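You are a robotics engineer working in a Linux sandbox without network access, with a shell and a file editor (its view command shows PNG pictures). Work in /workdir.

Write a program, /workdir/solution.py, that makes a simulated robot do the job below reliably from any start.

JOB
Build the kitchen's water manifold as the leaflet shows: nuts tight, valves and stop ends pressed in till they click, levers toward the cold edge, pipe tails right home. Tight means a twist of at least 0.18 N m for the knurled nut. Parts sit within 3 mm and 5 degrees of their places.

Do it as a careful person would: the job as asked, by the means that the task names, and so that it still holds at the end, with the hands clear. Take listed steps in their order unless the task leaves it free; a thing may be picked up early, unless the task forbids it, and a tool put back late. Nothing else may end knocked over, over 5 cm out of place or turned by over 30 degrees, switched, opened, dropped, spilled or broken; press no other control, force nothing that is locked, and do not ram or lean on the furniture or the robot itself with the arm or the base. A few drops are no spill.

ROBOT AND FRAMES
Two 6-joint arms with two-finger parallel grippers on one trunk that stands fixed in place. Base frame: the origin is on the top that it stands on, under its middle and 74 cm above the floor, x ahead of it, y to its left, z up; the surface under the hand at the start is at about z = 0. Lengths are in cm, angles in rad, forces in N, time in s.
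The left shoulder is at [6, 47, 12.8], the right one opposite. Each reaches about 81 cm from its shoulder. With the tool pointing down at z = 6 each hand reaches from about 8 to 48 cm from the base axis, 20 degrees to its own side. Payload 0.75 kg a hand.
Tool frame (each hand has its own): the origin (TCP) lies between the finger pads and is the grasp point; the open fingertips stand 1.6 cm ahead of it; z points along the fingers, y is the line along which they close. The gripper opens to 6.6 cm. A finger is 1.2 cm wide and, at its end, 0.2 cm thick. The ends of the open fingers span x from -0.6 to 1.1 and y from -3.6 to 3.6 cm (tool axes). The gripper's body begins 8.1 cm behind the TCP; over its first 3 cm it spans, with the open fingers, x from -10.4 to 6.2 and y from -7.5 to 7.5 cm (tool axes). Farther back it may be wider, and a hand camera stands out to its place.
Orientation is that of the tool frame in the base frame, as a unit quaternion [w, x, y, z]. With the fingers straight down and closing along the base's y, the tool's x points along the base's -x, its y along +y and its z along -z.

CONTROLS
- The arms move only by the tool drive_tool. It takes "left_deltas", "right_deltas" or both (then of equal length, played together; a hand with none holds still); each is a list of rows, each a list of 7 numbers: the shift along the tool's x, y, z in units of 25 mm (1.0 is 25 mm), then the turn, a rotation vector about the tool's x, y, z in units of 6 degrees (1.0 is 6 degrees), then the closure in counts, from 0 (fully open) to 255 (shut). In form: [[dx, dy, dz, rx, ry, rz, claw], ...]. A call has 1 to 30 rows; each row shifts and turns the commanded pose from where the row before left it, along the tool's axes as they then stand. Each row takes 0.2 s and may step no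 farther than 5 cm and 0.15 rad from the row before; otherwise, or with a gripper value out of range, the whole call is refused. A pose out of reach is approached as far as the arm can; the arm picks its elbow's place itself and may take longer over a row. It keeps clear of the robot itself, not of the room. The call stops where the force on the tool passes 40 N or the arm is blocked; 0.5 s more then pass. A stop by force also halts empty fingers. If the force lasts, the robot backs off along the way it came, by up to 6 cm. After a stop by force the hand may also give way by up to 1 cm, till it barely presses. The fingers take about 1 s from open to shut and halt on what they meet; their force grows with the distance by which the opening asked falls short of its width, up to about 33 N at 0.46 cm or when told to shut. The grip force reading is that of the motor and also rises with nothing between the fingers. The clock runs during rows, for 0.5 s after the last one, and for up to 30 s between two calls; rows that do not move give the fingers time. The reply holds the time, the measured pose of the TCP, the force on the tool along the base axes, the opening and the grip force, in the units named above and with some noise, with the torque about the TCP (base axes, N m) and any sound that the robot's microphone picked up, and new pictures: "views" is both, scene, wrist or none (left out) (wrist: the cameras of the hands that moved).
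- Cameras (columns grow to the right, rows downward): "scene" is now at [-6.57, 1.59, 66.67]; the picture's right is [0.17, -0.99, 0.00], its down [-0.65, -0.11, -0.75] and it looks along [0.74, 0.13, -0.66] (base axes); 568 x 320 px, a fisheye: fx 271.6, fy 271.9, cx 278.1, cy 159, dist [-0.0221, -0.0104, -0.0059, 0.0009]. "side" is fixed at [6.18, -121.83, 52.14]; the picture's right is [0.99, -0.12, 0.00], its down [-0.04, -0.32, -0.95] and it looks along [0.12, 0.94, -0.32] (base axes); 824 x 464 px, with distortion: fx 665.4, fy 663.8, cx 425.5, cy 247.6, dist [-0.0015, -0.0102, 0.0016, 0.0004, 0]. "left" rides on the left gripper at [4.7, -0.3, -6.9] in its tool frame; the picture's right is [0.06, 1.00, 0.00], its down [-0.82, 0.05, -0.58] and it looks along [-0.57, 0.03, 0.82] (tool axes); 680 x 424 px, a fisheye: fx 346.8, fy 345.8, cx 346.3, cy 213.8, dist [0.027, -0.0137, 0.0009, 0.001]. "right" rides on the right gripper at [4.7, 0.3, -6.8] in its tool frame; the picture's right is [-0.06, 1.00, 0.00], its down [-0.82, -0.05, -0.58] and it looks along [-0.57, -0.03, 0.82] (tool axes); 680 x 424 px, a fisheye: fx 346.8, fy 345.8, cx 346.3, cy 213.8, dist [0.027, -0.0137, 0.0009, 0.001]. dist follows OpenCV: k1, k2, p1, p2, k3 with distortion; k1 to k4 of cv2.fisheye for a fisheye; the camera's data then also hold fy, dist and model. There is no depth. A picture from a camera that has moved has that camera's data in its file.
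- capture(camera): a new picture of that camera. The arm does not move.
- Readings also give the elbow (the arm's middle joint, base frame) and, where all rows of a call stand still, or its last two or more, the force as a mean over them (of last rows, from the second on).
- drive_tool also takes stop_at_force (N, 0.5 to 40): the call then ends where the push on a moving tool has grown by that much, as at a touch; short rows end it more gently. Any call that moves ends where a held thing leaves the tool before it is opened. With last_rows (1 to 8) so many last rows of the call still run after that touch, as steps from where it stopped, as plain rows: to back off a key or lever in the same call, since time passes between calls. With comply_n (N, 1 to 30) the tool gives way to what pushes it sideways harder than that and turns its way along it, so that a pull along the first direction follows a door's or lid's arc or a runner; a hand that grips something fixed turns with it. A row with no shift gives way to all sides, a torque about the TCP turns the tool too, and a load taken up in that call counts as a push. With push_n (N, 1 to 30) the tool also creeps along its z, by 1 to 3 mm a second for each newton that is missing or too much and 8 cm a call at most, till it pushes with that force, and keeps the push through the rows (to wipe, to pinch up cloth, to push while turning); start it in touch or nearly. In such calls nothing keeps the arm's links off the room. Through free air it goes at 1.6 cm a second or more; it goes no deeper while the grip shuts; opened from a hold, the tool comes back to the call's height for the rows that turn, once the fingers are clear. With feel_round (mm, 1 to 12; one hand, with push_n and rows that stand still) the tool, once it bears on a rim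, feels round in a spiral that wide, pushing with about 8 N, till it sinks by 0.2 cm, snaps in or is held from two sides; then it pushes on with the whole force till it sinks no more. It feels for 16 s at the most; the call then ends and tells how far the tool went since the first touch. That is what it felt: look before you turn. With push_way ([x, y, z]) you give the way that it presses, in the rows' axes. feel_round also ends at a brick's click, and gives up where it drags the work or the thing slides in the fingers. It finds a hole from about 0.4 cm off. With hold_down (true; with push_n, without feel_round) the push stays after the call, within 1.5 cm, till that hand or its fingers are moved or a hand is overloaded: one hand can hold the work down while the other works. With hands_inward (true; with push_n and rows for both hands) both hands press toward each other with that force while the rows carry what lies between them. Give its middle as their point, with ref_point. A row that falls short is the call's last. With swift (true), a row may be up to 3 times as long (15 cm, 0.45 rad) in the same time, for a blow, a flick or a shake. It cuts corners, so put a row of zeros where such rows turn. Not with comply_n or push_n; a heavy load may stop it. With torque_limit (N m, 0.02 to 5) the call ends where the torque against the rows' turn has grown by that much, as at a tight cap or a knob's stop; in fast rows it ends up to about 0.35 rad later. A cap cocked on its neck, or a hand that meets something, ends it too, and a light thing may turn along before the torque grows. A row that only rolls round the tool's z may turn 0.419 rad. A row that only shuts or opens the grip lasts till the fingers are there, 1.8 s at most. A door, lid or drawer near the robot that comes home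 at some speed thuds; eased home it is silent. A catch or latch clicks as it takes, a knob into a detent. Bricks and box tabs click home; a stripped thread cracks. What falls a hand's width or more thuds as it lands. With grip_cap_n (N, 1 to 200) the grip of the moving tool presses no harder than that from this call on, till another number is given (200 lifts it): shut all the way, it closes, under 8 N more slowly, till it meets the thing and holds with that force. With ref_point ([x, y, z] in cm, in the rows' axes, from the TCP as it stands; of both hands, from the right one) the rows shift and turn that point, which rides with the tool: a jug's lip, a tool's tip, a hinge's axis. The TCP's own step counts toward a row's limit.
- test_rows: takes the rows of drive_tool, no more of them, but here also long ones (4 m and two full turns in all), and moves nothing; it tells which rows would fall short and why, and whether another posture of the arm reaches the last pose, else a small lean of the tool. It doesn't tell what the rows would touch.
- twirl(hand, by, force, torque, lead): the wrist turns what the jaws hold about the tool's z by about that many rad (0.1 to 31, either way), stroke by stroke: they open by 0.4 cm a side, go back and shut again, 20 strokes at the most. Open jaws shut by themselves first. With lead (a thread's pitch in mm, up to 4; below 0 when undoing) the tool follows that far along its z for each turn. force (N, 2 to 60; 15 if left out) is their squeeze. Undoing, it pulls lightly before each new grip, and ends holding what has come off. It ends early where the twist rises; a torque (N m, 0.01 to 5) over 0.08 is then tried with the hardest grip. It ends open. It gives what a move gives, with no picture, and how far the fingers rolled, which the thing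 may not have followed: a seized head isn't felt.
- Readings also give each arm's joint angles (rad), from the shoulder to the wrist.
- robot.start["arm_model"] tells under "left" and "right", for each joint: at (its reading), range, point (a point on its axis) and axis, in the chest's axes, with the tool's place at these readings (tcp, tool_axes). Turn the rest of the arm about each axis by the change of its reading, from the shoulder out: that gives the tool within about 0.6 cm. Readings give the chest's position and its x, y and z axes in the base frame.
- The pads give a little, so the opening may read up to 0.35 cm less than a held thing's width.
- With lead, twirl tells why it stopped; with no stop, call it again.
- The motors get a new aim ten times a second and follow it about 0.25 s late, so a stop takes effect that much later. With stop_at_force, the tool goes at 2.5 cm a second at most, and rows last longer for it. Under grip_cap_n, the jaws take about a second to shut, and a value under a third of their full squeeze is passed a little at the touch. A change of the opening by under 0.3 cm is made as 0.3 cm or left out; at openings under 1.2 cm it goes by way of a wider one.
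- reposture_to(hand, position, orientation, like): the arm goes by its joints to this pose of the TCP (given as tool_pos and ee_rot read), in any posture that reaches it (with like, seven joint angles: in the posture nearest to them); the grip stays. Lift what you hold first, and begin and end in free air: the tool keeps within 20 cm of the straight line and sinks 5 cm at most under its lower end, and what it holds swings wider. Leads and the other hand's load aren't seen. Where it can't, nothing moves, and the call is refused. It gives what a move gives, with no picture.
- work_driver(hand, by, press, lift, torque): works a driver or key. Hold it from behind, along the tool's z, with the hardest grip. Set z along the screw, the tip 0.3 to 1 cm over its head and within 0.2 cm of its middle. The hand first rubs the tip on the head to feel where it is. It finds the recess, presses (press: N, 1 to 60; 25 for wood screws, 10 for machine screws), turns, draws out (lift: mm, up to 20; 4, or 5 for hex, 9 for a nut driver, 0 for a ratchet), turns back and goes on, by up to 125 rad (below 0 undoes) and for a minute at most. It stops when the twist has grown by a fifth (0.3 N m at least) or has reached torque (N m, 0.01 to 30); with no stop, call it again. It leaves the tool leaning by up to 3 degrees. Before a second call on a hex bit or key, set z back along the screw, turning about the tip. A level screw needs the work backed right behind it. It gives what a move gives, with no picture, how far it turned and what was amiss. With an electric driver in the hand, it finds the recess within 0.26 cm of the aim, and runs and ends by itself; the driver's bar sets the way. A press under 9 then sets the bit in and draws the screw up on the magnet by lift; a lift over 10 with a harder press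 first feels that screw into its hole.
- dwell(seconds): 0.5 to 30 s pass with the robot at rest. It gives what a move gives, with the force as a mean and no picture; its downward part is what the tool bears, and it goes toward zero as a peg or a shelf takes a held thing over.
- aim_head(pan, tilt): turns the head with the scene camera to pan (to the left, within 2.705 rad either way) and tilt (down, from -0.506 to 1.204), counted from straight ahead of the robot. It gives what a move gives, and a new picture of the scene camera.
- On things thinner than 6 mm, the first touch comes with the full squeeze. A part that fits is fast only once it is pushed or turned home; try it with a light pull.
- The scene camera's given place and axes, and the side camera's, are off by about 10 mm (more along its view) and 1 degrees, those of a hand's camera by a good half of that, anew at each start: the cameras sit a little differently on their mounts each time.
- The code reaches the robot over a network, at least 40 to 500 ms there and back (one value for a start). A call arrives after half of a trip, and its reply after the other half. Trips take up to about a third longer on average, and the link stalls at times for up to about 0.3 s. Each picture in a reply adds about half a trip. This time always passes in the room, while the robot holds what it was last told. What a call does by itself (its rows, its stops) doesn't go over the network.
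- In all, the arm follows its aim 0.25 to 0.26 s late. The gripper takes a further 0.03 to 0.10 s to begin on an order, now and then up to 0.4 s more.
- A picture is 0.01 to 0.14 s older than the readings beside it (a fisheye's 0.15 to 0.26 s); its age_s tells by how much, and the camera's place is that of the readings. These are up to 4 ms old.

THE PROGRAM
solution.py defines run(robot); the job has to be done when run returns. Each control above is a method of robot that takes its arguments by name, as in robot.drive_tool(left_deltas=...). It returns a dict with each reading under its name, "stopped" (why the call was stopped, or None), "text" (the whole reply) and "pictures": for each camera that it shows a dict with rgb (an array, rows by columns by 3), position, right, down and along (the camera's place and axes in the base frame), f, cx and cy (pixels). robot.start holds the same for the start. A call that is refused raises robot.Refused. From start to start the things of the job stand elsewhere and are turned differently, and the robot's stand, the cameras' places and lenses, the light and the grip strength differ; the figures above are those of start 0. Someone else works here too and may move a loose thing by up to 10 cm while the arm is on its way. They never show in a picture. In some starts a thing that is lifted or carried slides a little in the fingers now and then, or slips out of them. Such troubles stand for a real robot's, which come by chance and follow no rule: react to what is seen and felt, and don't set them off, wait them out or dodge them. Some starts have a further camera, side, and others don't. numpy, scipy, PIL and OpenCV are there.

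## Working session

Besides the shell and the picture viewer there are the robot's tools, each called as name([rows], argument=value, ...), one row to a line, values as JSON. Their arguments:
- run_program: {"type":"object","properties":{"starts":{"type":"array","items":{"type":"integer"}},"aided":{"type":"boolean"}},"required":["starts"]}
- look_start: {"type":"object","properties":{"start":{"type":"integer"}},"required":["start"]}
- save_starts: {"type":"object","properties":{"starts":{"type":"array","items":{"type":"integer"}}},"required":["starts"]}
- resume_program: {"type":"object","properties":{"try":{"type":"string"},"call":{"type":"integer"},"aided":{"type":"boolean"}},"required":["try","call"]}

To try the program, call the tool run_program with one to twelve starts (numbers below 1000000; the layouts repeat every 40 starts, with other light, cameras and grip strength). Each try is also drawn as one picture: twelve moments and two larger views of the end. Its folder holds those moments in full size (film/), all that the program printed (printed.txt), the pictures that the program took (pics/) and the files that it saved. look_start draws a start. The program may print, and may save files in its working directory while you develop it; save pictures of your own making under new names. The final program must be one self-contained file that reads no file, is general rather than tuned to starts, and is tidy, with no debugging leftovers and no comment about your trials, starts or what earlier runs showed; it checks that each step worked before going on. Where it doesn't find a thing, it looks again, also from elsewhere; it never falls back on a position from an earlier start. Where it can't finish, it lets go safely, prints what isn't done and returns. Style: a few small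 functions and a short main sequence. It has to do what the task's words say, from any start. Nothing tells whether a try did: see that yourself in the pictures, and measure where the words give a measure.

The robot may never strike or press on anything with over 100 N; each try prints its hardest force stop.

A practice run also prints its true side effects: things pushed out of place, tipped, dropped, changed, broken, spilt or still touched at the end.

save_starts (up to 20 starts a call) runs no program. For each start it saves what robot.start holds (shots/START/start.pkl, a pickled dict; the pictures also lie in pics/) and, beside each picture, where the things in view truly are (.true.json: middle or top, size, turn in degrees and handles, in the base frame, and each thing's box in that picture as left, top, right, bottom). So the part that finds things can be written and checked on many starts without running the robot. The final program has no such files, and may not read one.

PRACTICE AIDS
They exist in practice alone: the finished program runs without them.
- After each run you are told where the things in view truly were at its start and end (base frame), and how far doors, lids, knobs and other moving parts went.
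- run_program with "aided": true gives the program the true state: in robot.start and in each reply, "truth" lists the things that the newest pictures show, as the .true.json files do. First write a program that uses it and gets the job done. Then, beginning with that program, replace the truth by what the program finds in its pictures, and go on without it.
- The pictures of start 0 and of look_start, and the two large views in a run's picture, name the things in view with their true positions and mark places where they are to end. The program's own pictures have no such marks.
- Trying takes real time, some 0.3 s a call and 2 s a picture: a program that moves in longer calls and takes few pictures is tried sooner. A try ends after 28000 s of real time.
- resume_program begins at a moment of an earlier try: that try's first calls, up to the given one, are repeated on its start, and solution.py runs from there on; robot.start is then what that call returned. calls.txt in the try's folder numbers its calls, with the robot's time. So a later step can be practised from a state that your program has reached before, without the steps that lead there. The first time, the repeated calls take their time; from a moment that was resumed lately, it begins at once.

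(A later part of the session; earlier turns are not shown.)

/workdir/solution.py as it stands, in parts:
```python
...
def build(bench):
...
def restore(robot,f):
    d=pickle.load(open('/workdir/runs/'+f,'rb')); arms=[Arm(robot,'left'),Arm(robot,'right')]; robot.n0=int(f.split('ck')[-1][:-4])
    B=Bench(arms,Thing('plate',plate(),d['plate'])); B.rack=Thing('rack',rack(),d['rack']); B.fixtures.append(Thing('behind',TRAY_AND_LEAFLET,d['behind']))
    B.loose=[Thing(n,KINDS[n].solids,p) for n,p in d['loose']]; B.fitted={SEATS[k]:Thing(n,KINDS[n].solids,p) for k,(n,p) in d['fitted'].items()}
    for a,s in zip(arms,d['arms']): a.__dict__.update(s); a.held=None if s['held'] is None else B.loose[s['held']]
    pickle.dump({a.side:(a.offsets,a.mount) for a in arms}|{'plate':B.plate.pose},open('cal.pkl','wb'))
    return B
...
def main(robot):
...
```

```bash
cd /workdir; cat src/g_kinds.py src/h_bench.py src/i_plan.py
```

```text
# ---------------------------------------------------------------- kinds of parts

HOLD = np.dtype([("pose", float, (4, 4)), ("width", float)])
SPARE = 1.0
ROUND, ENDS = turns(15), turns(180)
FROM_ABOVE = np.array([0, 8, -8, 16, -16, 24, -24, 32, -32, 42, -42]) * DEG
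FROM_ASIDE = np.array([90, -90, 75, -75, 105, -105]) * DEG
FROM_BELOW = [np.pi]
PEG_FEET = {"red valve": 1.2, "blue valve": 1.2, "stop end": 1.2, "pipe": 0.8}


def lying(radius, length, roll=0):
    return shift(z=radius) @ turn(y=np.pi / 2) @ turn(z=roll) @ shift(z=-length / 2)


def overturned(height):
    return shift(z=height) @ turn(x=np.pi)


def pinches(point, width, azimuths, leans, pad=(0.3, 0, 0.9)):
    """Holds that bring a place on the pads to a point of the part: the tool's pose in the part's frame, and the width."""
    return [(hand_pose(point, azimuth, lean) @ inv(shift(*pad)), width) for azimuth in azimuths for lean in leans]


class Kind:
    """A part's shape and number, the turns that leave it the same, the ways to hold it, and the ways it may rest:
    each of these is a pose with marks and yaws for search()."""

    def __init__(self, name, solids, count, symmetry, pinches, rests):
        self.name, self.solids, self.count, self.pinches, self.rests = name, solids, count, pinches, rests
        self.symmetry = np.array([turn(z=angle) for angle in symmetry])
        self.points = skin(solids, 0.8)

    @cached_property
    def holds(self):
        shape = Thing(self.name, self.solids, np.eye(4))
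        return np.array([(pose, width) for pose, width in self.pinches
                         if all(shape.distance(apply(pose, hand_points(width + spare))).min() > 0.08
                                for spare in (0.4, SPARE))], HOLD)


def manifold_kind(name, colour):
    return Kind(name, manifold(colour), 1, [0], pinches((0, 0, 1), 2.6, ENDS, FROM_ABOVE),
                [(shift(z=0.6), [(colour, 4.7), (colour, 2.3), ("brass", 2)], turns(3))])


def valve_kind(colour):
    over_lever = [end + angle * DEG for end in ENDS for angle in (-24, -12, 0, 12, 24)]
    return Kind(colour + " valve", valve(colour), 3, [0],
                pinches((0, 0, 4.4), 2.6, ROUND, FROM_ABOVE) + pinches((0, 0, 2.8), 2.6, ROUND, FROM_ASIDE)
                + pinches((0, -0.5, 3), 3.6, over_lever, FROM_ASIDE, (0.3, 0, 0.6))
                + pinches((0, 0, 0.3), 1.5, ROUND, [*FROM_ASIDE[:2], *FROM_BELOW]),
                [(shift(z=1.2), [(colour, 7.1), ("white", 5.8)], turns(15))]
                + [(lying(1.3, 6, roll * DEG), [(colour, 1.3), ("white", 0.7)], turns(10)) for roll in (20, 160)])


KINDS = {kind.name: kind for kind in (
    manifold_kind("hot manifold", "red"), manifold_kind("cold manifold", "blue"), valve_kind("red"), valve_kind("blue"),
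    Kind("clamp", clamp(), 2, ENDS,
         pinches((0, 0, 1.15), 2.0, ENDS, FROM_ABOVE)
         + [hold for x in (-3, 3) for hold in pinches((x, 0, 1.15), 2.0, ENDS, FROM_BELOW, (0.4, 0, 1.4))],
         [(shift(z=0.4), [("white", 1.79)], turns(5, 180)), (overturned(1.8), [("white", 0.89)], turns(5, 180))]),
    Kind("nut", nut(), 2, ROUND,
         pinches((0, 0, 1.05), 2.4, ROUND, [0, *FROM_ASIDE[:2], *FROM_BELOW]),
         [(shift(z=0.4), [("black", 1.5)], [0]), (overturned(2), [("black", 1)], [0])]),
    Kind("stop end", stop_end(), 2, ROUND,
         pinches((0, 0, 2.35), 2.4, ROUND, [*FROM_ABOVE, *FROM_ASIDE[:2]])
         + pinches((0, 0, 0.4), 1.5, ROUND, [*FROM_ASIDE[:2], *FROM_BELOW]),
         [(shift(z=1.2), [("black", 4.1)], [0]), (lying(1.2, 4), [("black", 1.2)], turns(20)),
          (overturned(3), [("black", 1.4)], [0])]),
    Kind("pipe", pipe(), 6, ROUND,
         pinches((0, 0, 5.2), 1.5, ROUND, FROM_ABOVE) + pinches((0, 0, 2.5), 1.5, ROUND, FROM_ASIDE, (0.3, 0, 1.05)),
         [(shift(z=0.8), [("copper", 7.7), ("copper", 5), ("copper", 3)], [0]),
          (lying(0.75, 7), [("copper", 0.75)], turns(10, 180))]))}


# ---------------------------------------------------------------- the bench and what is on it

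AREA = ((8, 56), (-60, 64))
LOOKOUTS = {"left": [(32, 54, -90), (32, 40, -90), (32, 27, -80), (40, 38, 0), (29, 34, -20), (24, 12, -55)],
            "right": [(27, -48, 85), (27, -35, 90), (27, -22, 80), (29, -40, 10), (25, -24, 35), (24, -6, 60)]}
ROBOT = ([rod(4.7, (0, 4.5)), rod(3.7, (0, 11))]
         + [block((-20, x), (-2.3, 2.3), (0, top)) for x, top in ((2.5, 15), (1.2, 18), (0, 21), (-3, 40))]
         + [rod(radius, (0, top), at=shift(6, y)) for y in (47, -47) for radius, top in ((10.3, 2), (9.3, 14), (5, 40))])
TRAY_AND_LEAFLET = ([block((11, 32), (-17, 13), (0, 7)), block((14, 30), (-15, 11), (7, 11))]
                    + [block((17.5 + x, 40), (16, 51), (0, 1.43 * (x + 1))) for x in range(14)])


def middle(thing):
    return apply(thing.pose, (thing.low + thing.high) / 2)


def upright(thing):
    return thing.pose[2, 2] > 0.9


def best_views(views, point, count=3):
    def worth(view):
        return view.sample(view.pixels(point[None, None]), view.clear)[0, 0] * unit(point - view.pose[:3, 3])[2] ** 6
    return sorted(views, key=worth, reverse=True)[:count]


def overlap(a, b):
    return b.distance(apply(a.pose, np.linspace(a.low, a.high, 11)[3:8])).min() < 0.1


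class Bench:
    """What is known of the things on the bench."""

    def __init__(self, arms, plate):
        self.arms, self.plate = arms, plate
        self.fixtures = [Thing("robot", ROBOT, np.eye(4))]
        self.rack, self.loose, self.fitted = None, [], {}

    def assembly(self):
        return [self.plate, *self.fitted.values()]

    def things(self, *but):
        return [thing for thing in [*self.assembly(), self.rack, *self.loose] if thing and thing not in but]

    def obstacles(self, *but):
        return self.things(*but) + self.fixtures

    def missing(self, name):
        return KINDS[name].count - sum(thing.name == name for thing in self.things())

    def holes(self):
        return apply(self.rack.pose, np.insert(HOLES, 2, 0, 1))

    def stands(self, kind, relief):
        """The poses in which a part can be set aside: in an empty hole of the rack, or on the bare bench."""
        if kind.name in PEG_FEET:
            spots = self.holes()[relief.headroom(self.holes(), 0.6) > -RACK_TOP - 0.1] + PEG_FEET[kind.name] * UP
            return np.array([shift(*spot) @ turn(z=yaw) for spot in spots for yaw in turns(30)]).reshape(-1, 4, 4)
        poses = [self.rack.pose @ shift(x, y) @ turn(z=yaw)
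                 for x in range(-15, 16, 3) for y in range(16, 41, 3) for yaw in turns(30)]
        return np.array([pose for pose in poses if relief.headroom(apply(pose, kind.points), 1.5).min() > -0.1]).reshape(-1, 4, 4)

    def may_rest(self, thing, relief):
        if upright(thing) and thing.name in PEG_FEET:
            return norm((self.holes() - thing.pose[:3, 3]) / (1, 1, 1.8), axis=1).min() < 1.3
        heights = relief.headroom(apply(thing.pose, KINDS[thing.name].points))
        return np.median(heights) > 0 and heights.min() < 1.9

    def candidates(self, kind, views, floor):
        relief = Relief(self.obstacles(*self.loose))
        for rest, marks, yaws in kind.rests:
            shape = Thing(kind.name, kind.solids, shift(z=floor) @ rest)
            found = search(shape, [(colour, floor + height) for colour, height in marks], views, AREA, yaws, 80)
            guesses = [guess for guess in (shape.at(pose) for _, pose in found) if self.may_rest(guess, relief)]
            for guess in guesses[:kind.count + 3]:
                give = (0.04, 0.04, 0.2, 1, 1, 0.4) if abs(rest[2, 2]) > 0.9 else (0.1, 0.1, 0.3, 1, 1, 1)
                thing = fit(guess, best_views(views, middle(guess)), self.things(), give)
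                if thing.support > 0.5 and thing.seen > 40 and self.may_rest(thing, relief):
                    thing.support += 0.1 * upright(thing)
                    yield thing

    def find_rack(self, views):
        shape = Thing("rack", rack(), np.eye(4))
        found = search(shape, [("hole", RACK_TOP + 0.01)], views, ((12, 44), (-48, -8)), np.arange(-20, 21, 2) * DEG, 1)
        if not found:
            raise Mishap("the rack is not to be seen")
        if not self.rack:
            self.fixtures.append(Thing("tray and leaflet", TRAY_AND_LEAFLET, found[0][1]))
        self.rack = shape.at(found[0][1])

    def recognise(self, views):
        """Takes the best-supported candidates that do not overlap as the loose parts."""
        self.find_rack(views)
        self.loose = []
        for floor in 0, RACK_TOP, 4:
            found = [thing for kind in KINDS.values() if self.missing(kind.name)
                     for thing in self.candidates(kind, views, floor)]
            for thing in sorted(found, key=lambda thing: -thing.support):
                note("   cand", thing.name, thing.support, thing.seen, middle(thing), thing.pose[2, 2])
                if self.missing(thing.name) and not any(overlap(thing, known) or overlap(known, thing) for known in self.things(self.rack, self.plate)):
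                    self.loose.append(thing)

    def locate(self, things, view, give):
        """Moves the things, as one, to where the view shows them; returns that motion."""
        whole = joined(things)
        seen = fit(whole, [view], self.things(*things), give)
        note("  locate", whole.name, seen.support, seen.seen, gap(whole.pose, seen.pose) / ([DEG] * 3 + [1] * 3))
        if seen.support < 0.4:
            raise Mishap(f"the {whole.name} is not where it was")
        motion = seen.pose @ inv(whole.pose)
        for thing in things:
            thing.pose = motion @ thing.pose
        return motion


# ---------------------------------------------------------------- planning

REGRIP = 2.0
HUBS = np.array([shift(x, 0, 22) @ turn(*spin) for x in (22, 32) for spin in Rotation.random(150, 1).as_rotvec()])


def other(bench, arm):
    return bench.arms[arm is bench.arms[0]]


class Route:
    """Prices the ways of a part to one of its targets: straight, by way of a stand on which it is gripped anew,
    and by way of the other hand."""

    def __init__(self, bench, part, targets):
        self.bench, self.part, self.kind, self.targets = bench, part, KINDS[part.name], targets
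        self.relief = Relief(bench.obstacles(part))
        self.stands = bench.stands(self.kind, self.relief)

    def effort(self, arm, poses, holds, in_air=False):
        """How awkward it is for the hand to have the part at each pose with each hold; infinite where it cannot."""
        tools = poses[:, None] @ holds["pose"]
        lean = np.arccos(np.clip(-tools[..., 2, 2], -1, 1))
        if in_air:
            room = np.minimum(arm.room(tools), arm.room(tools @ shift(z=-8)))
            able, costs = (room > 0.1) & (arm.sign * tools[..., 1, 2] < -0.3), 0.2 * lean
        else:
            room = np.minimum(arm.room(tools), arm.room(shift(z=2.5) @ tools))
            able, costs = (room > 0) & (lean < 0.8), lean + 3 * lean ** 2
        costs += 2 * np.maximum(0, 0.35 - room) + 0.02 * abs(arm.joints_for(tools)[..., 5])
        for width in set(holds["width"]):
            some = able & (holds["width"] == width)
            costs[some] += self.relief.crowding(tools[some], hand_points(width + SPARE))
        return np.where(able, costs, np.inf)

    @cached_property
    def stand_costs(self):
        costs = np.full(len(self.stands), np.inf)
        for arm in self.bench.arms:
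            onward = self.effort(arm, self.targets, self.kind.holds).min(0)
            able = np.isfinite(onward)
            costs = np.minimum(costs, (self.effort(arm, self.stands, self.kind.holds[able]) + onward[able]).min(1, initial=np.inf))
        return costs + REGRIP

    def set_down(self, arm, holds, by_stand):
        """For each hold the least cost to the end, and the place where the hand then sets the part down."""
        places, costs = self.targets, self.effort(arm, self.targets, holds)
        if by_stand:
            useful = np.argsort(self.stand_costs)[:150]
            places = np.concatenate([places, self.stands[useful]])
            costs = np.vstack([costs, self.effort(arm, self.stands[useful], holds) + self.stand_costs[useful, None]])
        return costs.min(0), places[costs.argmin(0)]

    @cache
    def takings(self, taker):
        onward = self.set_down(taker, self.kind.holds, True)[0]
        holds = self.kind.holds[np.isfinite(onward)]
        return holds, self.effort(taker, HUBS, holds, True) + onward[np.isfinite(onward)]

    def pass_on(self, arm, hold):
        """The least cost to the end by way of the other hand, with the hub where they meet and that hand's hold."""
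        holds, costs = self.takings(other(self.bench, arm))
        costs = costs + self.effort(arm, HUBS, hold[None], True) + REGRIP
        giver = Thing("hand", fingers(hold["width"] + SPARE) + HAND_BODY, hold["pose"])
        for k in np.flatnonzero(np.isfinite(costs).any(0)):
            free = giver.distance(apply(holds[k]["pose"], hand_points(holds[k]["width"] + SPARE))).min()
            costs[:, k] += np.inf if free < 0.15 else max(0, 1 - free)
        if not np.isfinite(costs).any():
            return np.inf, None, None
        hub, k = np.unravel_index(costs.argmin(), costs.shape)
        return costs[hub, k], HUBS[hub], holds[k]

    def cheapest(self, offers):
        """Of the offers, each an arm with holds and their costs so far, the best: its cost, arm and hold,
        where to bring the part, and the other hand's hold if that is to take it there."""
        best = (np.inf,)
        for regrips in 0, 1:
            for arm, holds, costs in offers:
                if len(holds) and best[0] > regrips * REGRIP + costs.min():
                    onward, places = self.set_down(arm, holds, regrips > 0)
                    k = (costs + onward).argmin()
                    best = min(best, (costs[k] + onward[k], arm, holds[k], places[k], None), key=lambda plan: plan[0])
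        for arm, holds, costs in offers:
            for k in np.argsort(costs)[:12]:
                if best[0] > 2 * REGRIP + costs[k]:
                    onward, hub, taken = self.pass_on(arm, holds[k])
                    best = min(best, (costs[k] + onward, arm, holds[k], hub, taken), key=lambda plan: plan[0])
        return best

    def plan(self):
        """The best plan for the part as it rests or is held."""
        offers = [(arm, np.array([(arm.hold, arm.width)], HOLD), np.zeros(1))
                  for arm in self.bench.arms if arm.held is self.part]
        for arm in [] if offers else self.bench.arms:
            costs = self.effort(arm, self.part.pose[None], self.kind.holds)[0]
            offers.append((arm, self.kind.holds[np.isfinite(costs)], costs[np.isfinite(costs)]))
        return self.cheapest(offers)
```

```bash
cd /workdir; cat src/j_moves.py src/k_job.py; cat dev/full.py dev/logger.py dev/build.sh dev/plan40.py dev/sub.py dev/lib.py
```

```text
# ---------------------------------------------------------------- moves

def bulk(arm):
    """Points of the hand and of what it holds, in the tool's frame."""
    points = hand_points(round(arm.opening * 2) / 2)
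    return np.vstack([points, apply(inv(arm.hold), KINDS[arm.held.name].points)]) if arm.held else points


def travel(bench, arm, goal, **options):
    """Goes to the goal, or as little above it as need be, by a short way that keeps clear of everything."""
    def lifted(pose, height, hub=None):
        x, y, z = pose[:3, 3]
        return arm.within_reach(shift(*np.subtract(hub or (x, y), (x, y)), max(0, height - z)) @ pose)

    def price(path):
        poses = np.array([arm.pose_at(q) for q in path])
        headroom = relief.headroom(points @ poses[:, :3, :3].swapaxes(1, 2) + poses[:, None, :3, 3], 1.8).min(1)
        return len(path) + 10 * np.maximum(0, 1.5 - headroom).sum() + 500 * max(0, -0.05 - arm.room(poses).min())

    relief, points, start = Relief(bench.obstacles(arm.held)), bulk(arm), arm.pose_at(arm.aim)
    goal = arm.within_reach(goal)
    goal = lifted(goal, goal[2, 3] + min(6, 0.7 - relief.headroom(apply(goal, points), 0.6).min()))
    arm.align()
    arm.trim = np.zeros(6)
    paths = [arm.path([lifted(start, height), *(lifted(end, height, hub) for end in (start, goal) if hub),
                       lifted(goal, height), goal])
             for hub in (None, (30, 18 * arm.sign)) for height in (0, 12, 15, 18, 21, 24, 28)]
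    note("  travel", arm.side, goal[:3, 3], np.argmin([price(p) for p in paths]), min(map(price, paths)))
    arm.follow(min(paths, key=price), **options)


def look(bench, arm, goal):
    """Takes a picture from the goal, and learns from it how the held part sits in the fingers."""
    travel(bench, arm, goal, rest=2, views="wrist")
    view = View(arm)
    if arm.held:
        seen = fit(arm.held, [view], bench.things(arm.held), (0.005, 0.01, 0.01, 0.3, 0.1, 0.3), 0.5, arm.pose @ shift(z=0.9))
        note("  held", seen.support, seen.seen, gap(arm.pose @ shift(z=0.9), seen.pose @ arm.hold @ shift(z=0.9)) / ([DEG] * 3 + [1] * 3))
        arm.held.pose, arm.hold = seen.pose, inv(seen.pose) @ arm.pose
    return view


def survey(bench):
    views = []
    for arm in bench.arms:
        arm.grip(FULL_OPENING)
        views += [look(bench, arm, facing(np.array([x, y, 0]), azimuth * DEG, 0.1, 34)) for x, y, azimuth in LOOKOUTS[arm.side]]
        travel(bench, arm, arm.home)
    bench.recognise(views)


def way_up(tool):
    """The steepest way along the pads."""
    return unit(UP - tool[2, 1] * tool[:3, 1])


def aloof(tool):
    """A pose that is clear of a part between the fingers, and has it in view."""
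    return shift(*2.5 * way_up(tool)) @ tool @ shift(z=-6.5)


def grasp(arm, part, hold, way):
    """Comes to the part against the way and grips it."""
    tool, width = part.pose @ hold["pose"], hold["width"]
    arm.grip(width + SPARE)
    arm.settle(shift(*2.5 * way) @ tool, way, 0.12)
    arm.move(tool, pace=0.5)
    short = way @ (arm.pose - tool)[:3, 3]
    if short > 0.12:
        arm.move(shift(*-short * way) @ tool)
    miss = gap(tool, arm.pose)
    arm.grip(0)
    note("  gripped", arm.opening, miss / ([DEG] * 3 + [1] * 3), gap(tool, arm.pose) / ([DEG] * 3 + [1] * 3))
    if abs(arm.opening + 0.1 - width) > 0.4:
        arm.grip(max(width, arm.opening) + SPARE)
        raise Mishap(f"the fingers missed the {part.name}")
    arm.held, arm.hold, arm.width = part, hold["pose"] @ step(miss * (0, 1, 0, 1, 0, 1)), width


def release(arm, way):
    arm.ease()
    arm.held = None
    arm.grip(arm.width + SPARE)
    arm.move(shift(*way) @ arm.pose_at(arm.aim), pace=1.0)


def take_turn(bench, arm):
    """Sends the other arm home."""
    idle = other(bench, arm)
    if norm(idle.pose[:3, 3] - idle.home[:3, 3]) > 5:
        travel(bench, idle, idle.home)


def pick(bench, arm, part, hold):
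    take_turn(bench, arm)
    arm.grip(hold["width"] + 2.5)
    view = look(bench, arm, aloof(part.pose @ hold["pose"]))
    bench.locate([part], view, (0.02, 0.02, 0.2, 0.6, 0.6, 0.12) if abs(part.pose[2, 2]) > 0.9 else (0.1, 0.1, 0.1, 0.3, 0.3, 0.6))
    tool = part.pose @ hold["pose"]
    grasp(arm, part, hold, way_up(tool))
    arm.move(shift(z=2.5) @ tool, pace=0.6)


def hand_over(bench, giver, hub, hold):
    part, taker = giver.held, other(bench, giver)
    look(bench, giver, hub @ giver.hold)
    taker.grip(hold["width"] + 2.5)
    travel(bench, taker, part.pose @ hold["pose"] @ shift(z=-12))
    bench.fixtures.append(Thing("fingers", fingers(giver.opening), giver.pose))
    taker.move(part.pose @ hold["pose"] @ shift(z=-6), rest=2, views="wrist")
    seen = fit(part, [View(taker)], [bench.fixtures.pop()], [0.03] * 3 + [0.5] * 3, 1.0)
    note("  offered", seen.support, seen.seen, gap(part.pose, seen.pose) / ([DEG] * 3 + [1] * 3))
    part.pose = seen.pose
    grasp(taker, part, hold, -(part.pose @ hold["pose"])[:3, 2])
    release(giver, -9 * giver.pose[:3, 2])
    travel(bench, giver, giver.home)


def sink(arm, goal, force):
    """Lets the hand down toward the goal, pressing harder step by step, till the part clicks or stops.
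    Returns how far the hand stays above the goal."""
    aim, height = np.inf, arm.pose[2, 3] - goal[2, 3]
    while height > -0.9 and "snap" not in arm.heard:
        aim = min(aim, height - 0.55)
        arm.move(shift(z=aim) @ goal, pace=0.2)
        before, height = height, arm.pose[2, 3] - goal[2, 3]
        note("  lower", arm.press, gap(goal @ inv(arm.hold), arm.held.pose) / ([DEG] * 3 + [1] * 3), np.array(arm.reply[arm.side + "_force"]), arm.heard)
        if before - height < 0.12:
            if arm.press >= force:
                break
            arm.press += 4
    return height


def lower(arm, place, entry, force):
    """Puts the held part into its place, pressing fully only once it has gone in. Returns how far it stays short."""
    goal, arm.heard = place @ arm.hold, ""
    arm.move(shift(z=entry + 2.7) @ goal, pace=1.5)
    arm.settle(shift(z=entry + 0.7) @ goal, UP, 0.1, inv(arm.hold)[:3, 3])
    height = sink(arm, goal, min(force, 8))
    if height > max(0.5, entry - 0.6):
        arm.feel_for_hole()
        goal = shift(*(arm.held.pose - place)[:2, 3]) @ goal
        height = sink(arm, goal, min(force, 8))
    return sink(arm, goal, force) if force > 8 and height < entry - 0.6 else height


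def line_up(bench, arm, place, site):
    """Looks at the held part and at the things that are to take it. Returns its true place,
    and the height above that at which it first meets them."""
    relief = Relief(bench.obstacles(arm.held))
    entry = max(0, -relief.headroom(apply(place, KINDS[arm.held.name].points), 0.45).min())
    view = look(bench, arm, shift(z=entry + 1) @ place @ arm.hold @ shift(-1.5, 0, -3.5))
    if site:
        place = bench.locate(site, view, (0.003, 0.003, 0.03, 0.5, 0.5, 0.1)) @ place
    return place, entry


def set_aside(bench, arm, place):
    place, entry = line_up(bench, arm, place, [bench.rack] if arm.held.name in PEG_FEET else [])
    if lower(arm, place, entry, 4) > 0.7:
        raise Mishap(f"the {arm.held.name} does not stand")
    arm.held.pose, part = place, arm.held
    release(arm, 2.5 * way_up(arm.pose))
    part.pose = place
    arm.move(arm.pose_at(arm.aim) @ shift(z=-5))


def carry(bench, part, targets):
    """Gets the part into a hand that can bring it to one of the targets; returns that arm and target."""
    for _ in range(6):
        cost, *plan = Route(bench, part, targets).plan()
        if cost == np.inf:
            break
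        arm, hold, place, taken = plan
        note("plan", part.name, cost, arm.side, "lean", np.arccos(-(place @ hold["pose"])[2, 2]) / DEG, place[:3, 3], taken is not None)
        if arm.held is not part:
            pick(bench, arm, part, hold)
        if taken is not None:
            hand_over(bench, arm, place, taken)
        elif norm(place[:3, 3] - targets[0, :3, 3]) > 0.1:
            set_aside(bench, arm, place)
        else:
            return arm, place
    raise Mishap(f"the {part.name} is out of reach")


# ---------------------------------------------------------------- the job

Seat = namedtuple("Seat", "step name x y z yaw force")
SEATS = ([Seat(1, "hot manifold", 0, ROW, FLOOR, 0, 4), Seat(1, "cold manifold", 0, -ROW, FLOOR, 0, 4)]
         + [Seat(2, "clamp", x, 0, 3.1, np.pi / 2, 4) for x in (-STUD, STUD)]
         + [Seat(3, "nut", x, 0, 4.5, 0, 0) for x in (-STUD, STUD)]
         + [Seat(4, name, x, y, 4.28, 0, 32) for name, y in (("red valve", ROW), ("blue valve", -ROW)) for x in PORTS[:3]]
         + [Seat(5, "stop end", PORTS[3], y, 4.28, 0, 32) for y in (ROW, -ROW)]
         + [Seat(6, "pipe", x, y, 7.9, 0, 32) for y in (ROW, -ROW) for x in PORTS[:3]])


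def seat_pose(bench, seat):
    return bench.plate.pose @ shift(seat.x, seat.y, seat.z) @ turn(z=seat.yaw)


def open_seats(bench):
    """The empty seats in the leaflet's order; within a step, those farthest from the rack's arm come first."""
    return sorted((seat for seat in SEATS if seat not in bench.fitted),
                  key=lambda seat: (seat.step, -norm(seat_pose(bench, seat)[:3, 3] - bench.arms[1].shoulder)))


def targets(bench, seat):
    """The poses in which a part fits the seat. A nut may start with a slight lean."""
    pose, leans = seat_pose(bench, seat), [np.eye(4)]
    for arm in bench.arms if seat.name == "nut" else []:
        axis = np.cross(unit((inv(pose) @ shift(*arm.shoulder))[:3, 3] * (1, 1, 0)), -UP)
        leans += [turn(*axis * angle * DEG) for angle in (2, 4, 6)]
    return np.concatenate([pose @ lean @ KINDS[seat.name].symmetry for lean in leans])


def choose(bench, seat):
    """The part that is in hand, or else the one that is easiest to bring to the seat."""
    parts = [part for part in bench.loose if part.name == seat.name]
    if not parts:
        raise Mishap(f"no {seat.name} is to be seen")
    held = [arm.held for arm in bench.arms if arm.held in parts]
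    return (held or sorted(parts, key=lambda part: Route(bench, part, targets(bench, seat)).plan()[0]))[0]


def wound(arm, q):
    """How far the hand is rolled in the sense that tightens."""
    return -arm.sign * q[5]


def free_rolls(bench, arm, tool):
    """The ends of the longest roll that the hand can make about its axis without coming near anything."""
    relief, now = Relief(bench.obstacles(arm.held)), wound(arm, arm.joints_for(tool))
    rolls = np.linspace(-2.8, 2.8, 29)
    free = [relief.headroom(apply(tool @ turn(z=roll - now), skin(HAND_BODY, 2.5)), 1.5).min() > 0.5 for roll in rolls]
    first, last = max(np.flatnonzero(np.diff(np.r_[0, free, 0])).reshape(-1, 2), key=np.ptp)
    return rolls[first], rolls[last - 1]


def proves_tight(arm):
    """Turns on by tiny steps with the full grip, and tells whether the twist stays well above what is asked."""
    arm.grip(0)
    twists = [0, 0]
    while len(twists) < 18 and min(twists[-2:]) < 0.34:
        arm.roll(0.025)
        twists.append(arm.twist)
    note("  twists", np.array(twists), arm.heard, arm.opening)
    return np.minimum(twists[1:], twists[:-1]).max() > 0.26


def screw_on(bench, arm, place):
    def stroke(first, last, **options):
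        rolls = np.linspace(first, last, 2 + int(abs(last - first) / 0.13))
        return arm.follow([arm.joints_for(axis @ turn(z=-roll) @ hold) for roll in rolls], **options)

    first, last = free_rolls(bench, arm, place @ arm.hold)
    place = place @ turn(z=wound(arm, arm.joints_for(place @ arm.hold)) - first)
    place, entry = line_up(bench, arm, place, bench.assembly())
    lower(arm, shift(z=entry) @ place, 0, 0)
    axis, hold = shift(z=arm.held.pose[2, 3] - place[2, 3] - 0.3) @ place, arm.hold
    for count in range(int(80 / (last - first)) + 3):
        arm.grip(0, 24)
        stopped = stroke(0, last - first, torque_limit=0.15)
        note("  stroke", gap(place, arm.held.pose) / ([DEG] * 3 + [1] * 3), arm.pose[2, 3] - place[2, 3] - 1.6, arm.twist, arm.opening, stopped)
        if stopped and proves_tight(arm):
            return
        arm.grip(arm.width + SPARE)
        axis = shift(z=np.clip(place[2, 3] + 2.15 - arm.pose[2, 3], -0.3, 0.3)) @ axis
        stroke(wound(arm, arm.joints) - first, 0)
        note("  back", gap(place, arm.held.pose) / ([DEG] * 3 + [1] * 3), arm.pose[2, 3] - place[2, 3] - 1.6)
    raise Mishap("the nut does not get tight")


def push_home(bench, arm, seat, place):
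    place, entry = line_up(bench, arm, place, bench.assembly())
    height = lower(arm, place, entry, seat.force)
    if height > 0.5 or seat.step in (4, 5) and "snap" not in arm.heard:
        raise Mishap(f"the {seat.name} stays {height:.1f} cm short")


def install(bench, seat):
    part = choose(bench, seat)
    arm, place = carry(bench, part, targets(bench, seat))
    if seat.name == "nut":
        screw_on(bench, arm, place)
    else:
        push_home(bench, arm, seat, place)
    release(arm, 2.5 * way_up(arm.pose))
    part.pose = seat_pose(bench, seat)
    bench.loose.remove(part)
    bench.fitted[seat] = part
    arm.move(arm.pose_at(arm.aim) @ shift(z=-6.5), rest=2, views="wrist")
    view = View(arm)
    bench.locate(bench.assembly(), view, (0.003, 0.003, 0.03, 0.5, 0.5, 0.1))
    seen = fit(part, [view], bench.things(part), (0.02, 0.02, 0.2, 0.5, 0.5, 0.3))
    note("RESULT", *seat[1:4], seen.support, seen.seen, gap(part.pose, seen.pose) / ([DEG] * 3 + [1] * 3))


def recover(bench):
    for arm in bench.arms:
        arm.ease()
        arm.move(shift(z=3) @ arm.pose, pace=1.0)
    if not any(arm.held for arm in bench.arms):
        for arm in bench.arms:
            travel(bench, arm, arm.home)
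        survey(bench)


def build(bench):
    mishaps = 0
    while seats := open_seats(bench):
        try:
            install(bench, seats[0])
        except Mishap as mishap:
            note("MISHAP", mishap)
            mishaps += 1
            if mishaps > 5:
                raise
            recover(bench)
        checkpoint(bench)


def main(robot):
    build(begin(robot))

import pickle, sys, time, traceback
np.set_printoptions(precision=2, suppress=True, linewidth=200)
class Logger:
    def __init__(s,robot):
        s._r=robot; s.start=robot.start; s.Refused=robot.Refused; s.log=[('start',{},s.strip(robot.start))]; s.truth=robot.start.get('truth'); s.n=0
    def strip(s,r):
        r=dict(r); r['pictures']={k:{a:b for a,b in v.items() if a!='rgb'} for k,v in r.get('pictures',{}).items()}; return r
    def __getattr__(s,n):
        def f(**kw):
            r=getattr(s._r,n)(**kw); s.log.append((n,kw,s.strip(r))); s.truth=r.get('truth',s.truth); s.n+=1; return r
        return f
    def save(s): pickle.dump(s.log,open('log.pkl','wb'))
LOG=[]
def run(robot):
    robot=Logger(robot); LOG.append(robot)
    try: main(robot)
    except Exception: note('CRASH',traceback.format_exc()); print(traceback.format_exc()[-500:])
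    finally: robot.save(); print('calls',robot.n,'cpu %.0f'%time.process_time())
def note(*a):
    with open('notes.txt','a') as f: print(LOG[0].n+LOG[0].n0,*[round(float(x),2) if isinstance(x,(float,np.floating)) else x for x in a],file=f)
def checkpoint(B):
    r=B.arms[0].robot; T=lambda t:(t.name,t.pose)
    pickle.dump(dict(arms=[{k:getattr(a,k) for k in ('offsets','mount','trim','claw','command','aim','lead','known','hold','width')}|{'held':B.loose.index(a.held) if a.held else None} for a in B.arms],plate=B.plate.pose,rack=B.rack.pose,behind=B.fixtures[1].pose,loose=[T(t) for t in B.loose],fitted={SEATS.index(s):T(t) for s,t in B.fitted.items()}),open('ck%d.pkl'%(r.n+r.n0),'wb'))
    note('checkpoint',len(B.fitted),'t=%.0f'%B.arms[0].robot.log[-1][2]['time'],'cpu=%.0f'%time.process_time()); r.save()
Logger.n0=0
def restore(robot,f):
    d=pickle.load(open('/workdir/runs/'+f,'rb')); arms=[Arm(robot,'left'),Arm(robot,'right')]; robot.n0=int(f.split('ck')[-1][:-4])
    B=Bench(arms,Thing('plate',plate(),d['plate'])); B.rack=Thing('rack',rack(),d['rack']); B.fixtures.append(Thing('behind',TRAY_AND_LEAFLET,d['behind']))
    B.loose=[Thing(n,KINDS[n].solids,p) for n,p in d['loose']]; B.fitted={SEATS[k]:Thing(n,KINDS[n].solids,p) for k,(n,p) in d['fitted'].items()}
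    for a,s in zip(arms,d['arms']): a.__dict__.update(s); a.held=None if s['held'] is None else B.loose[s['held']]
    pickle.dump({a.side:(a.offsets,a.mount) for a in arms}|{'plate':B.plate.pose},open('cal.pkl','wb'))
    return B
def begin(robot):
    arms=[Arm(robot,'left'),Arm(robot,'right')]; B=Bench(arms,calibrate(arms))
    pickle.dump({a.side:(a.offsets,a.mount) for a in arms}|{'plate':B.plate.pose},open('cal.pkl','wb'))
    note('calibrated'); survey(B); checkpoint(B)
    return B
U=np.array([DEG]*3+[1]*3)
#!/bin/bash
# usage: build.sh [experiment.py]
cd /workdir
if [ -n "$1" ]; then cat src/[a-x]_*.py dev/logger.py "$@" > solution.py; else cat src/*.py > solution.py; fi
from lib import *
import time
NAMES={'hot manifold':'hot manifold','cold manifold':'cold manifold','pipe tail':'pipe','bridge clamp':'clamp','red stem valve':'red valve','blue stem valve':'blue valve','stop end':'stop end'}
def world(s):
    st=load(s); T={}
    for f in glob.glob(f'/workdir/shots/{s}/pics/*.true.json'):
        d=json.load(open(f))
        for t in (d['things'] if isinstance(d,dict) else d): T[(t['name'],tuple(t['centre']))]=t
    T=list(T.values()); arms=[Arm(Fake(st),k) for k in ('left','right')]
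    p=[t for t in T if 'plate' in t['name']][0]
    B=Bench(arms,Thing('plate',plate(),shift(*p['centre'][:2])@turn(z=p['yaw']*DEG)))
    pipes=[t['centre'] for t in T if t['name']=='pipe tail']; R=shift(max(c[0] for c in pipes)-6.4,max(c[1] for c in pipes)-10.8)
    B.rack=Thing('rack',rack(),R); B.fixtures.append(Thing('b',TRAY_AND_LEAFLET,R))
    def add(n,P): B.loose.append(Thing(n,KINDS[n].solids,P))
    for t in T:
        n=NAMES.get(t['name']); c=np.array(t['centre']); Y=turn(z=t['yaw']*DEG)
        if n and 'manifold' in n: add(n,shift(*c)@Y@shift(1.62,0,-2.15))
        if n=='clamp': add(n,shift(*c)@Y@turn(x=np.pi*(t['tilt']>90))@shift(z=-.7))
        if n and 'valve' in n and t['tilt']>45: 
            th=Thing(n,KINDS[n].solids,np.eye(4)); P=Y@turn(z=LY)@lying(1.3,6,ROLL*DEG); add(n,shift(*(c-apply(P,(0,-.5,3)))[:2])@P)
    for k in range(6): add('pipe',R@shift(*[(0,-5.4),(0,-10.8),(6.4,10.8),(6.4,5.4),(6.4,0),(6.4,-5.4)][k],.8))
    add('stop end',R@shift(-6.4,-5.4,1.2)); add('stop end',R@shift(0,0,1.2))
    for n,spots in (('red valve',[(-6.4,10.8),(-6.4,5.4),(-6.4,0)]),('blue valve',[(0,10.8),(0,5.4),(-6.4,-10.8)])):
        for x,y in spots[:B.missing(n)]: add(n,R@shift(x,y,1.2)@turn(z=-np.pi/2))
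    for x,y in (8.5,54),(14.5,56): add('nut',R@shift(x,y,.8))
    return B
LY=np.pi/2; ROLL=25
import lib; lib.note=lambda *a:None
if __name__=='__main__':
  for s in map(int,sys.argv[1:]):
    B=world(s); t0=time.time(); out=[]
    while seats:=open_seats(B):
        seat=seats[0]; part=choose(B,seat); T=targets(B,seat); tag=''
        for _ in range(6):
            cost,*plan=Route(B,part,T).plan()
            if cost==np.inf: tag+='FAIL'; break
            arm,hold,place,taken=plan; tag+='%s%s'%('' if tag else '%.1f'%cost,arm.side[0]); arm.held,arm.hold,arm.width=part,hold['pose'],hold['width']
            if taken is not None: o=other(B,arm); arm.held=None; o.held,o.hold,o.width=part,taken['pose'],taken['width']; tag+='H'
            elif norm(place[:3,3]-T[0,:3,3])>.1: arm.held=None; part.pose=place; tag+='S'
            else: tag+='%.0f'%(np.arccos(-(place@hold['pose'])[2,2]-1e-9)/DEG); arm.held=None; break
        for a in B.arms: a.held=None
        part.pose=seat_pose(B,seat); B.loose.remove(part); B.fitted[seat]=part
        if len(tag)>5 or float(tag[:3] if tag[0]!='F' else 9)>.6 or seat.name=='nut' and tag[-1]!='0': out.append(seat.name[:3]+':'+tag)
    print(s,'%.0fs'%(time.time()-t0),' '.join(out),flush=True)
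import glob
def sub(a,b,n=1):
    fs=[f for f in glob.glob('/workdir/src/*.py') if a in open(f).read()]
    assert len(fs)==1,(fs,a)
    s=open(fs[0]).read(); assert n==0 or s.count(a)==1,(s.count(a),a); open(fs[0],'w').write(s.replace(a,b))
def func(name,new):
    """replace a top-level function or a method by name (def line prefix)"""
    import re
    hits=[]
    for f in glob.glob('/workdir/src/*.py'):
        s=open(f).read()
        for m in re.finditer(r'^( *)def %s\('%name,s,re.M): hits.append((f,s,m))
    assert len(hits)==1,(name,len(hits))
    f,s,m=hits[0]; ind=len(m.group(1))
    e=re.compile(r'\n+(?= {0,%d}[^ \n])|\n+\Z'%ind).search(s,m.end())
    open(f,'w').write(s[:m.start()]+new.strip('\n')+s[e.start():] if new.strip() else s[:m.start()]+s[e.end():])
import glob, pickle, sys, json
sys.path.insert(0,'/workdir/dev')
for _f in sorted(glob.glob('/workdir/src/[a-x]_*.py')): exec(compile(open(_f).read(),_f,'exec'))
from mont import mont, load
np.set_printoptions(precision=2, suppress=True, linewidth=200)
class Fake:
    def __init__(s,start): s.start=start
def loadrun(d):
    d=glob.glob(f'/workdir/runs/{d}*')[0] if not d.startswith('/') else d
    log=pickle.load(open(d+'/log.pkl','rb'))
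    files={c:sorted(glob.glob(d+f'/pics/*_{c}.png'),key=lambda f:int(f.split('/')[-1].split('_')[0])) for c in ('left','right','scene','side')}
    for n,kw,r in log:
        for c,p in r['pictures'].items(): p['file']=files[c].pop(0)
    return log
def mkview(arm,r):
    p=r['pictures'][arm.side]
    if 'rgb' not in p: p['rgb']=cv2.imread(p['file'])[:,:,::-1]
    arm.take(r); return View(arm)
def overlay(view,things,others=(),zoom=1,crop=None,reach=0.1,gamma=.75):
    im=(255*(view.rgb[:,:,::-1]/255)**gamma).astype(np.uint8); im=cv2.resize(im,None,fx=zoom,fy=zoom,interpolation=cv2.INTER_CUBIC); P=[]
    for t in things:
        e=Edges(view,t,[o for o in list(things)+list(others) if o is not t]); e.seek(t.pose,reach); uv=view.pixels(apply(t.pose,e.points)); P.append(uv)
        m=np.full(len(uv),9.); m[e.found]=e.misses(t.pose)
        for u,k in zip(uv,m): cv2.circle(im,(int((u[0]+.5)*zoom),int((u[1]+.5)*zoom)),1 if zoom>1.5 else 0,(0,255,0) if abs(k)<1.2 else (255,0,255),-1)
    if crop:
        c=(view.pixels(np.mean([apply(t.pose,np.vstack([s.corners for s in t.solids])).mean(0) for t in things],0))*zoom)
        im=cv2.getRectSubPix(im,crop,(float(c[0]),float(c[1])))
    return im
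def save(ims,cols,name='a'): cv2.imwrite(f'/workdir/out/{name}.png',mont(ims,cols))
def note(*a): print(*a)
def runviews(d,first=0):
    log=loadrun(d); st=log[0][2]; arms={s:Arm(Fake(st),s) for s in ('left','right')}
    cal=pickle.load(open(glob.glob(f'/workdir/runs/{d}*')[0]+'/cal.pkl','rb'))
    for s,a in arms.items(): a.offsets,a.mount=cal[s]
    V=[]
    for i,(n,kw,r) in enumerate(log):
        for s in r['pictures']:
            if s in arms and i>first and n!='capture': v=mkview(arms[s],r); v.call=i; V.append(v)
    return V,cal,log
def ortho(v,pose,xr,yr,res=.02,gamma=.7,grid=1):
    X=np.stack(np.meshgrid(np.arange(xr[0],xr[1],res),np.arange(yr[1],yr[0],-res),[0.]),-1)[:,:,0]
    o=cv2.remap(v.rgb,v.pixels(apply(pose,X)).astype(np.float32),None,cv2.INTER_CUBIC); o=(255*np.clip(o/255,0,1)**gamma).astype(np.uint8)[:,:,::-1].copy()
    for x in np.arange(np.ceil(xr[0]),xr[1],grid):
        u=int((x-xr[0])/res); cv2.putText(o,'%g'%x,(u-4,12),0,.35,(0,255,0))
        for y in np.arange(np.ceil(yr[0]),yr[1],grid): cv2.circle(o,(u,int((yr[1]-y)/res)),1,(0,255,0),-1)
    for y in np.arange(np.ceil(yr[0]),yr[1],grid): cv2.putText(o,'%g'%y,(0,int((yr[1]-y)/res)+3),0,.35,(0,255,0))
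    return o
```

```bash
cd /workdir; ls runs | tail; ls runs/019* runs/020* | head -60; grep -h checkpoint runs/020*/notes.txt runs/019*/notes.txt; (cd dev; nohup python plan40.py 3 5 6 8 9 10 11 12 13 14 15 16 18 19 20 21 22 23 24 25 26 27 28 30 31 32 36 37 38 39 > ../out/plan40.txt 2>&1 &)
```

```text
015_start6
016_start6
017_start0
017_start7
018_start6
019_start0
019_start6
020_start0
020_start6
021_start0
runs/019_start0:
cal.pkl
calls.txt
ck104.pkl
ck128.pkl
ck151.pkl
ck169.pkl
ck191.pkl
ck46.pkl
ck78.pkl
film
film.png
log.pkl
notes.txt
pics
printed.txt
solution.py

runs/019_start6:
cal.pkl
calls.txt
ck120.pkl
ck155.pkl
ck170.pkl
ck192.pkl
ck270.pkl
ck302.pkl
ck334.pkl
ck46.pkl
ck75.pkl
ck95.pkl
film
film.png
log.pkl
notes.txt
pics
printed.txt
solution.py

runs/020_start0:
cal.pkl
calls.txt
ck138.pkl
ck189.pkl
ck240.pkl
ck292.pkl
ck343.pkl
ck60.pkl
ck88.pkl
film
film.png
log.pkl
notes.txt
pics
printed.txt
solution.py

runs/020_start6:
cal.pkl
calls.txt
60 checkpoint 0 t=203 cpu=58
88 checkpoint 1 t=280 cpu=60
138 checkpoint 1 t=376 cpu=89
189 checkpoint 1 t=501 cpu=117
240 checkpoint 1 t=624 cpu=144
292 checkpoint 1 t=751 cpu=171
343 checkpoint 1 t=873 cpu=199
60 checkpoint 0 t=225 cpu=58
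91 checkpoint 1 t=312 cpu=60
117 checkpoint 2 t=363 cpu=62
146 checkpoint 3 t=417 cpu=64
172 checkpoint 4 t=465 cpu=66
273 checkpoint 5 t=645 cpu=68
46 checkpoint 0 t=184 cpu=54
78 checkpoint 0 t=288 cpu=85
104 checkpoint 0 t=372 cpu=116
128 checkpoint 0 t=456 cpu=150
151 checkpoint 0 t=543 cpu=182
169 checkpoint 1 t=599 cpu=183
191 checkpoint 1 t=663 cpu=223
46 checkpoint 0 t=206 cpu=50
75 checkpoint 1 t=281 cpu=51
95 checkpoint 2 t=324 cpu=53
120 checkpoint 3 t=376 cpu=55
155 checkpoint 3 t=464 cpu=77
170 checkpoint 4 t=510 cpu=78
192 checkpoint 4 t=581 cpu=101
270 checkpoint 4 t=802 cpu=132
302 checkpoint 4 t=921 cpu=166
334 checkpoint 4 t=1044 cpu=200
```

```bash
cd /workdir; cat > dev/res.sh <<'E'
#!/bin/bash
# usage: res.sh RUN/ckN.pkl  -> resume build
cd /workdir
printf 'def main(robot):\n    build(restore(robot,"%s"))\n' "$1" > dev/_res.py
dev/build.sh dev/_res.py
E
chmod +x dev/res.sh; dev/res.sh 020_start6/ck172.pkl; tail -3 solution.py; sed -n 170,175p runs/020_start6/calls.txt | cut -c1-200
```

```text
U=np.array([DEG]*3+[1]*3)
def main(robot):
    build(restore(robot,"020_start6/ck172.pkl"))
170 461.4 s drive_tool
171 462.9 s drive_tool
172 464.8 s drive_tool
173 467.3 s drive_tool
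174 468.4 s reposture_to
175 473.0 s drive_tool
```

resume_program(try="020_start6", call=172)

```text
start 6: the program ran to its end; ended at 1210 s after 303 calls; force stops 2, the hardest at 40 N; side effects: wm valve hot0 is still touched; picture: runs/022_start6/film.png
truly, at the start (base frame, cm): manifold wall plate middle [28.6, 7.0, 2.7], turned 7.0 degrees; hot manifold middle [32.5, 35.1, 3.4], turned -90.0 degrees; cold manifold middle [25.7, 35.1, 3.4], turned -90.0 degrees; pipe tail middle [31.5, -32.9, 4.3], turned 180.0 degrees; pipe tail middle [31.5, -38.3, 4.3], turned 180.0 degrees; pipe tail middle [37.9, -16.7, 4.3], turned 180.0 degrees; pipe tail middle [37.9, -22.1, 4.3], turned 180.0 degrees; pipe tail middle [37.9, -27.5, 4.3], turned 180.0 degrees; pipe tail middle [37.9, -32.9, 4.3], turned 180.0 degrees; bridge clamp middle [39.5, 41.1, 1.5], turned -90.0 degrees; bridge clamp middle [47.2, 49.4, 0.7], turned 113.0 degrees; red stem valve middle [24.5, -16.7, 4.2], turned -90.0 degrees; red stem valve middle [24.5, -22.1, 4.2], turned -90.0 degrees; red stem valve middle [24.5, -27.5, 4.2], turned -90.0 degrees; stop end middle [25.1, -32.9, 2.7], turned 180.0 degrees; blue stem valve middle [21.9, -45.4, 1.1], turned -94.0 degrees
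truly, at the end (base frame, cm): manifold wall plate middle [28.6, 7.0, 2.7], turned 7.0 degrees; hot manifold middle [26.5, 10.7, 3.5], turned 7.0 degrees; cold manifold middle [27.4, 2.8, 3.5], turned 7.0 degrees; pipe tail middle [31.5, -32.9, 4.3], turned 180.0 degrees; pipe tail middle [31.5, -38.3, 4.3], turned 180.0 degrees; pipe tail middle [37.9, -16.7, 4.3], turned 180.0 degrees; pipe tail middle [37.9, -22.1, 4.3], turned 180.0 degrees; pipe tail middle [37.9, -27.5, 4.3], turned 180.0 degrees; pipe tail middle [37.9, -32.9, 4.3], turned 180.0 degrees; bridge clamp middle [17.9, 5.6, 3.8], turned -82.0 degrees; bridge clamp middle [39.3, 8.4, 3.8], turned 97.0 degrees; red stem valve middle [30.8, 11.5, 7.6], turned -13.0 degrees; red stem valve middle [24.5, -22.1, 4.2], turned -90.0 degrees; red stem valve middle [24.5, -27.5, 4.2], turned -90.0 degrees; stop end middle [25.1, -32.9, 2.7], turned 180.0 degrees; blue stem valve middle [21.9, -45.4, 1.1], turned -94.0 degrees
e 1372, in main
    build(restore(robot,"020_start6/ck172.pkl"))
    ~~~~~^^^^^^^^^^^^^^^^^^^^^^^^^^^^^^^^^^^^^^^
  File "solution.py", line 1322, in build
    install(bench, seats[0])
    ~~~~~~~^^^^^^^^^^^^^^^^^
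  File "solution.py", line 1296, in install
    push_home(bench, arm, seat, place)
    ~~~~~~~~~^^^^^^^^^^^^^^^^^^^^^^^^^
  File "solution.py", line 1287, in push_home
    raise Mishap(f"the {seat.name} stays {height:.1f} cm short")
<run_path>.Mishap: the red valve stays -0.7 cm short

calls 303 cpu 14
```

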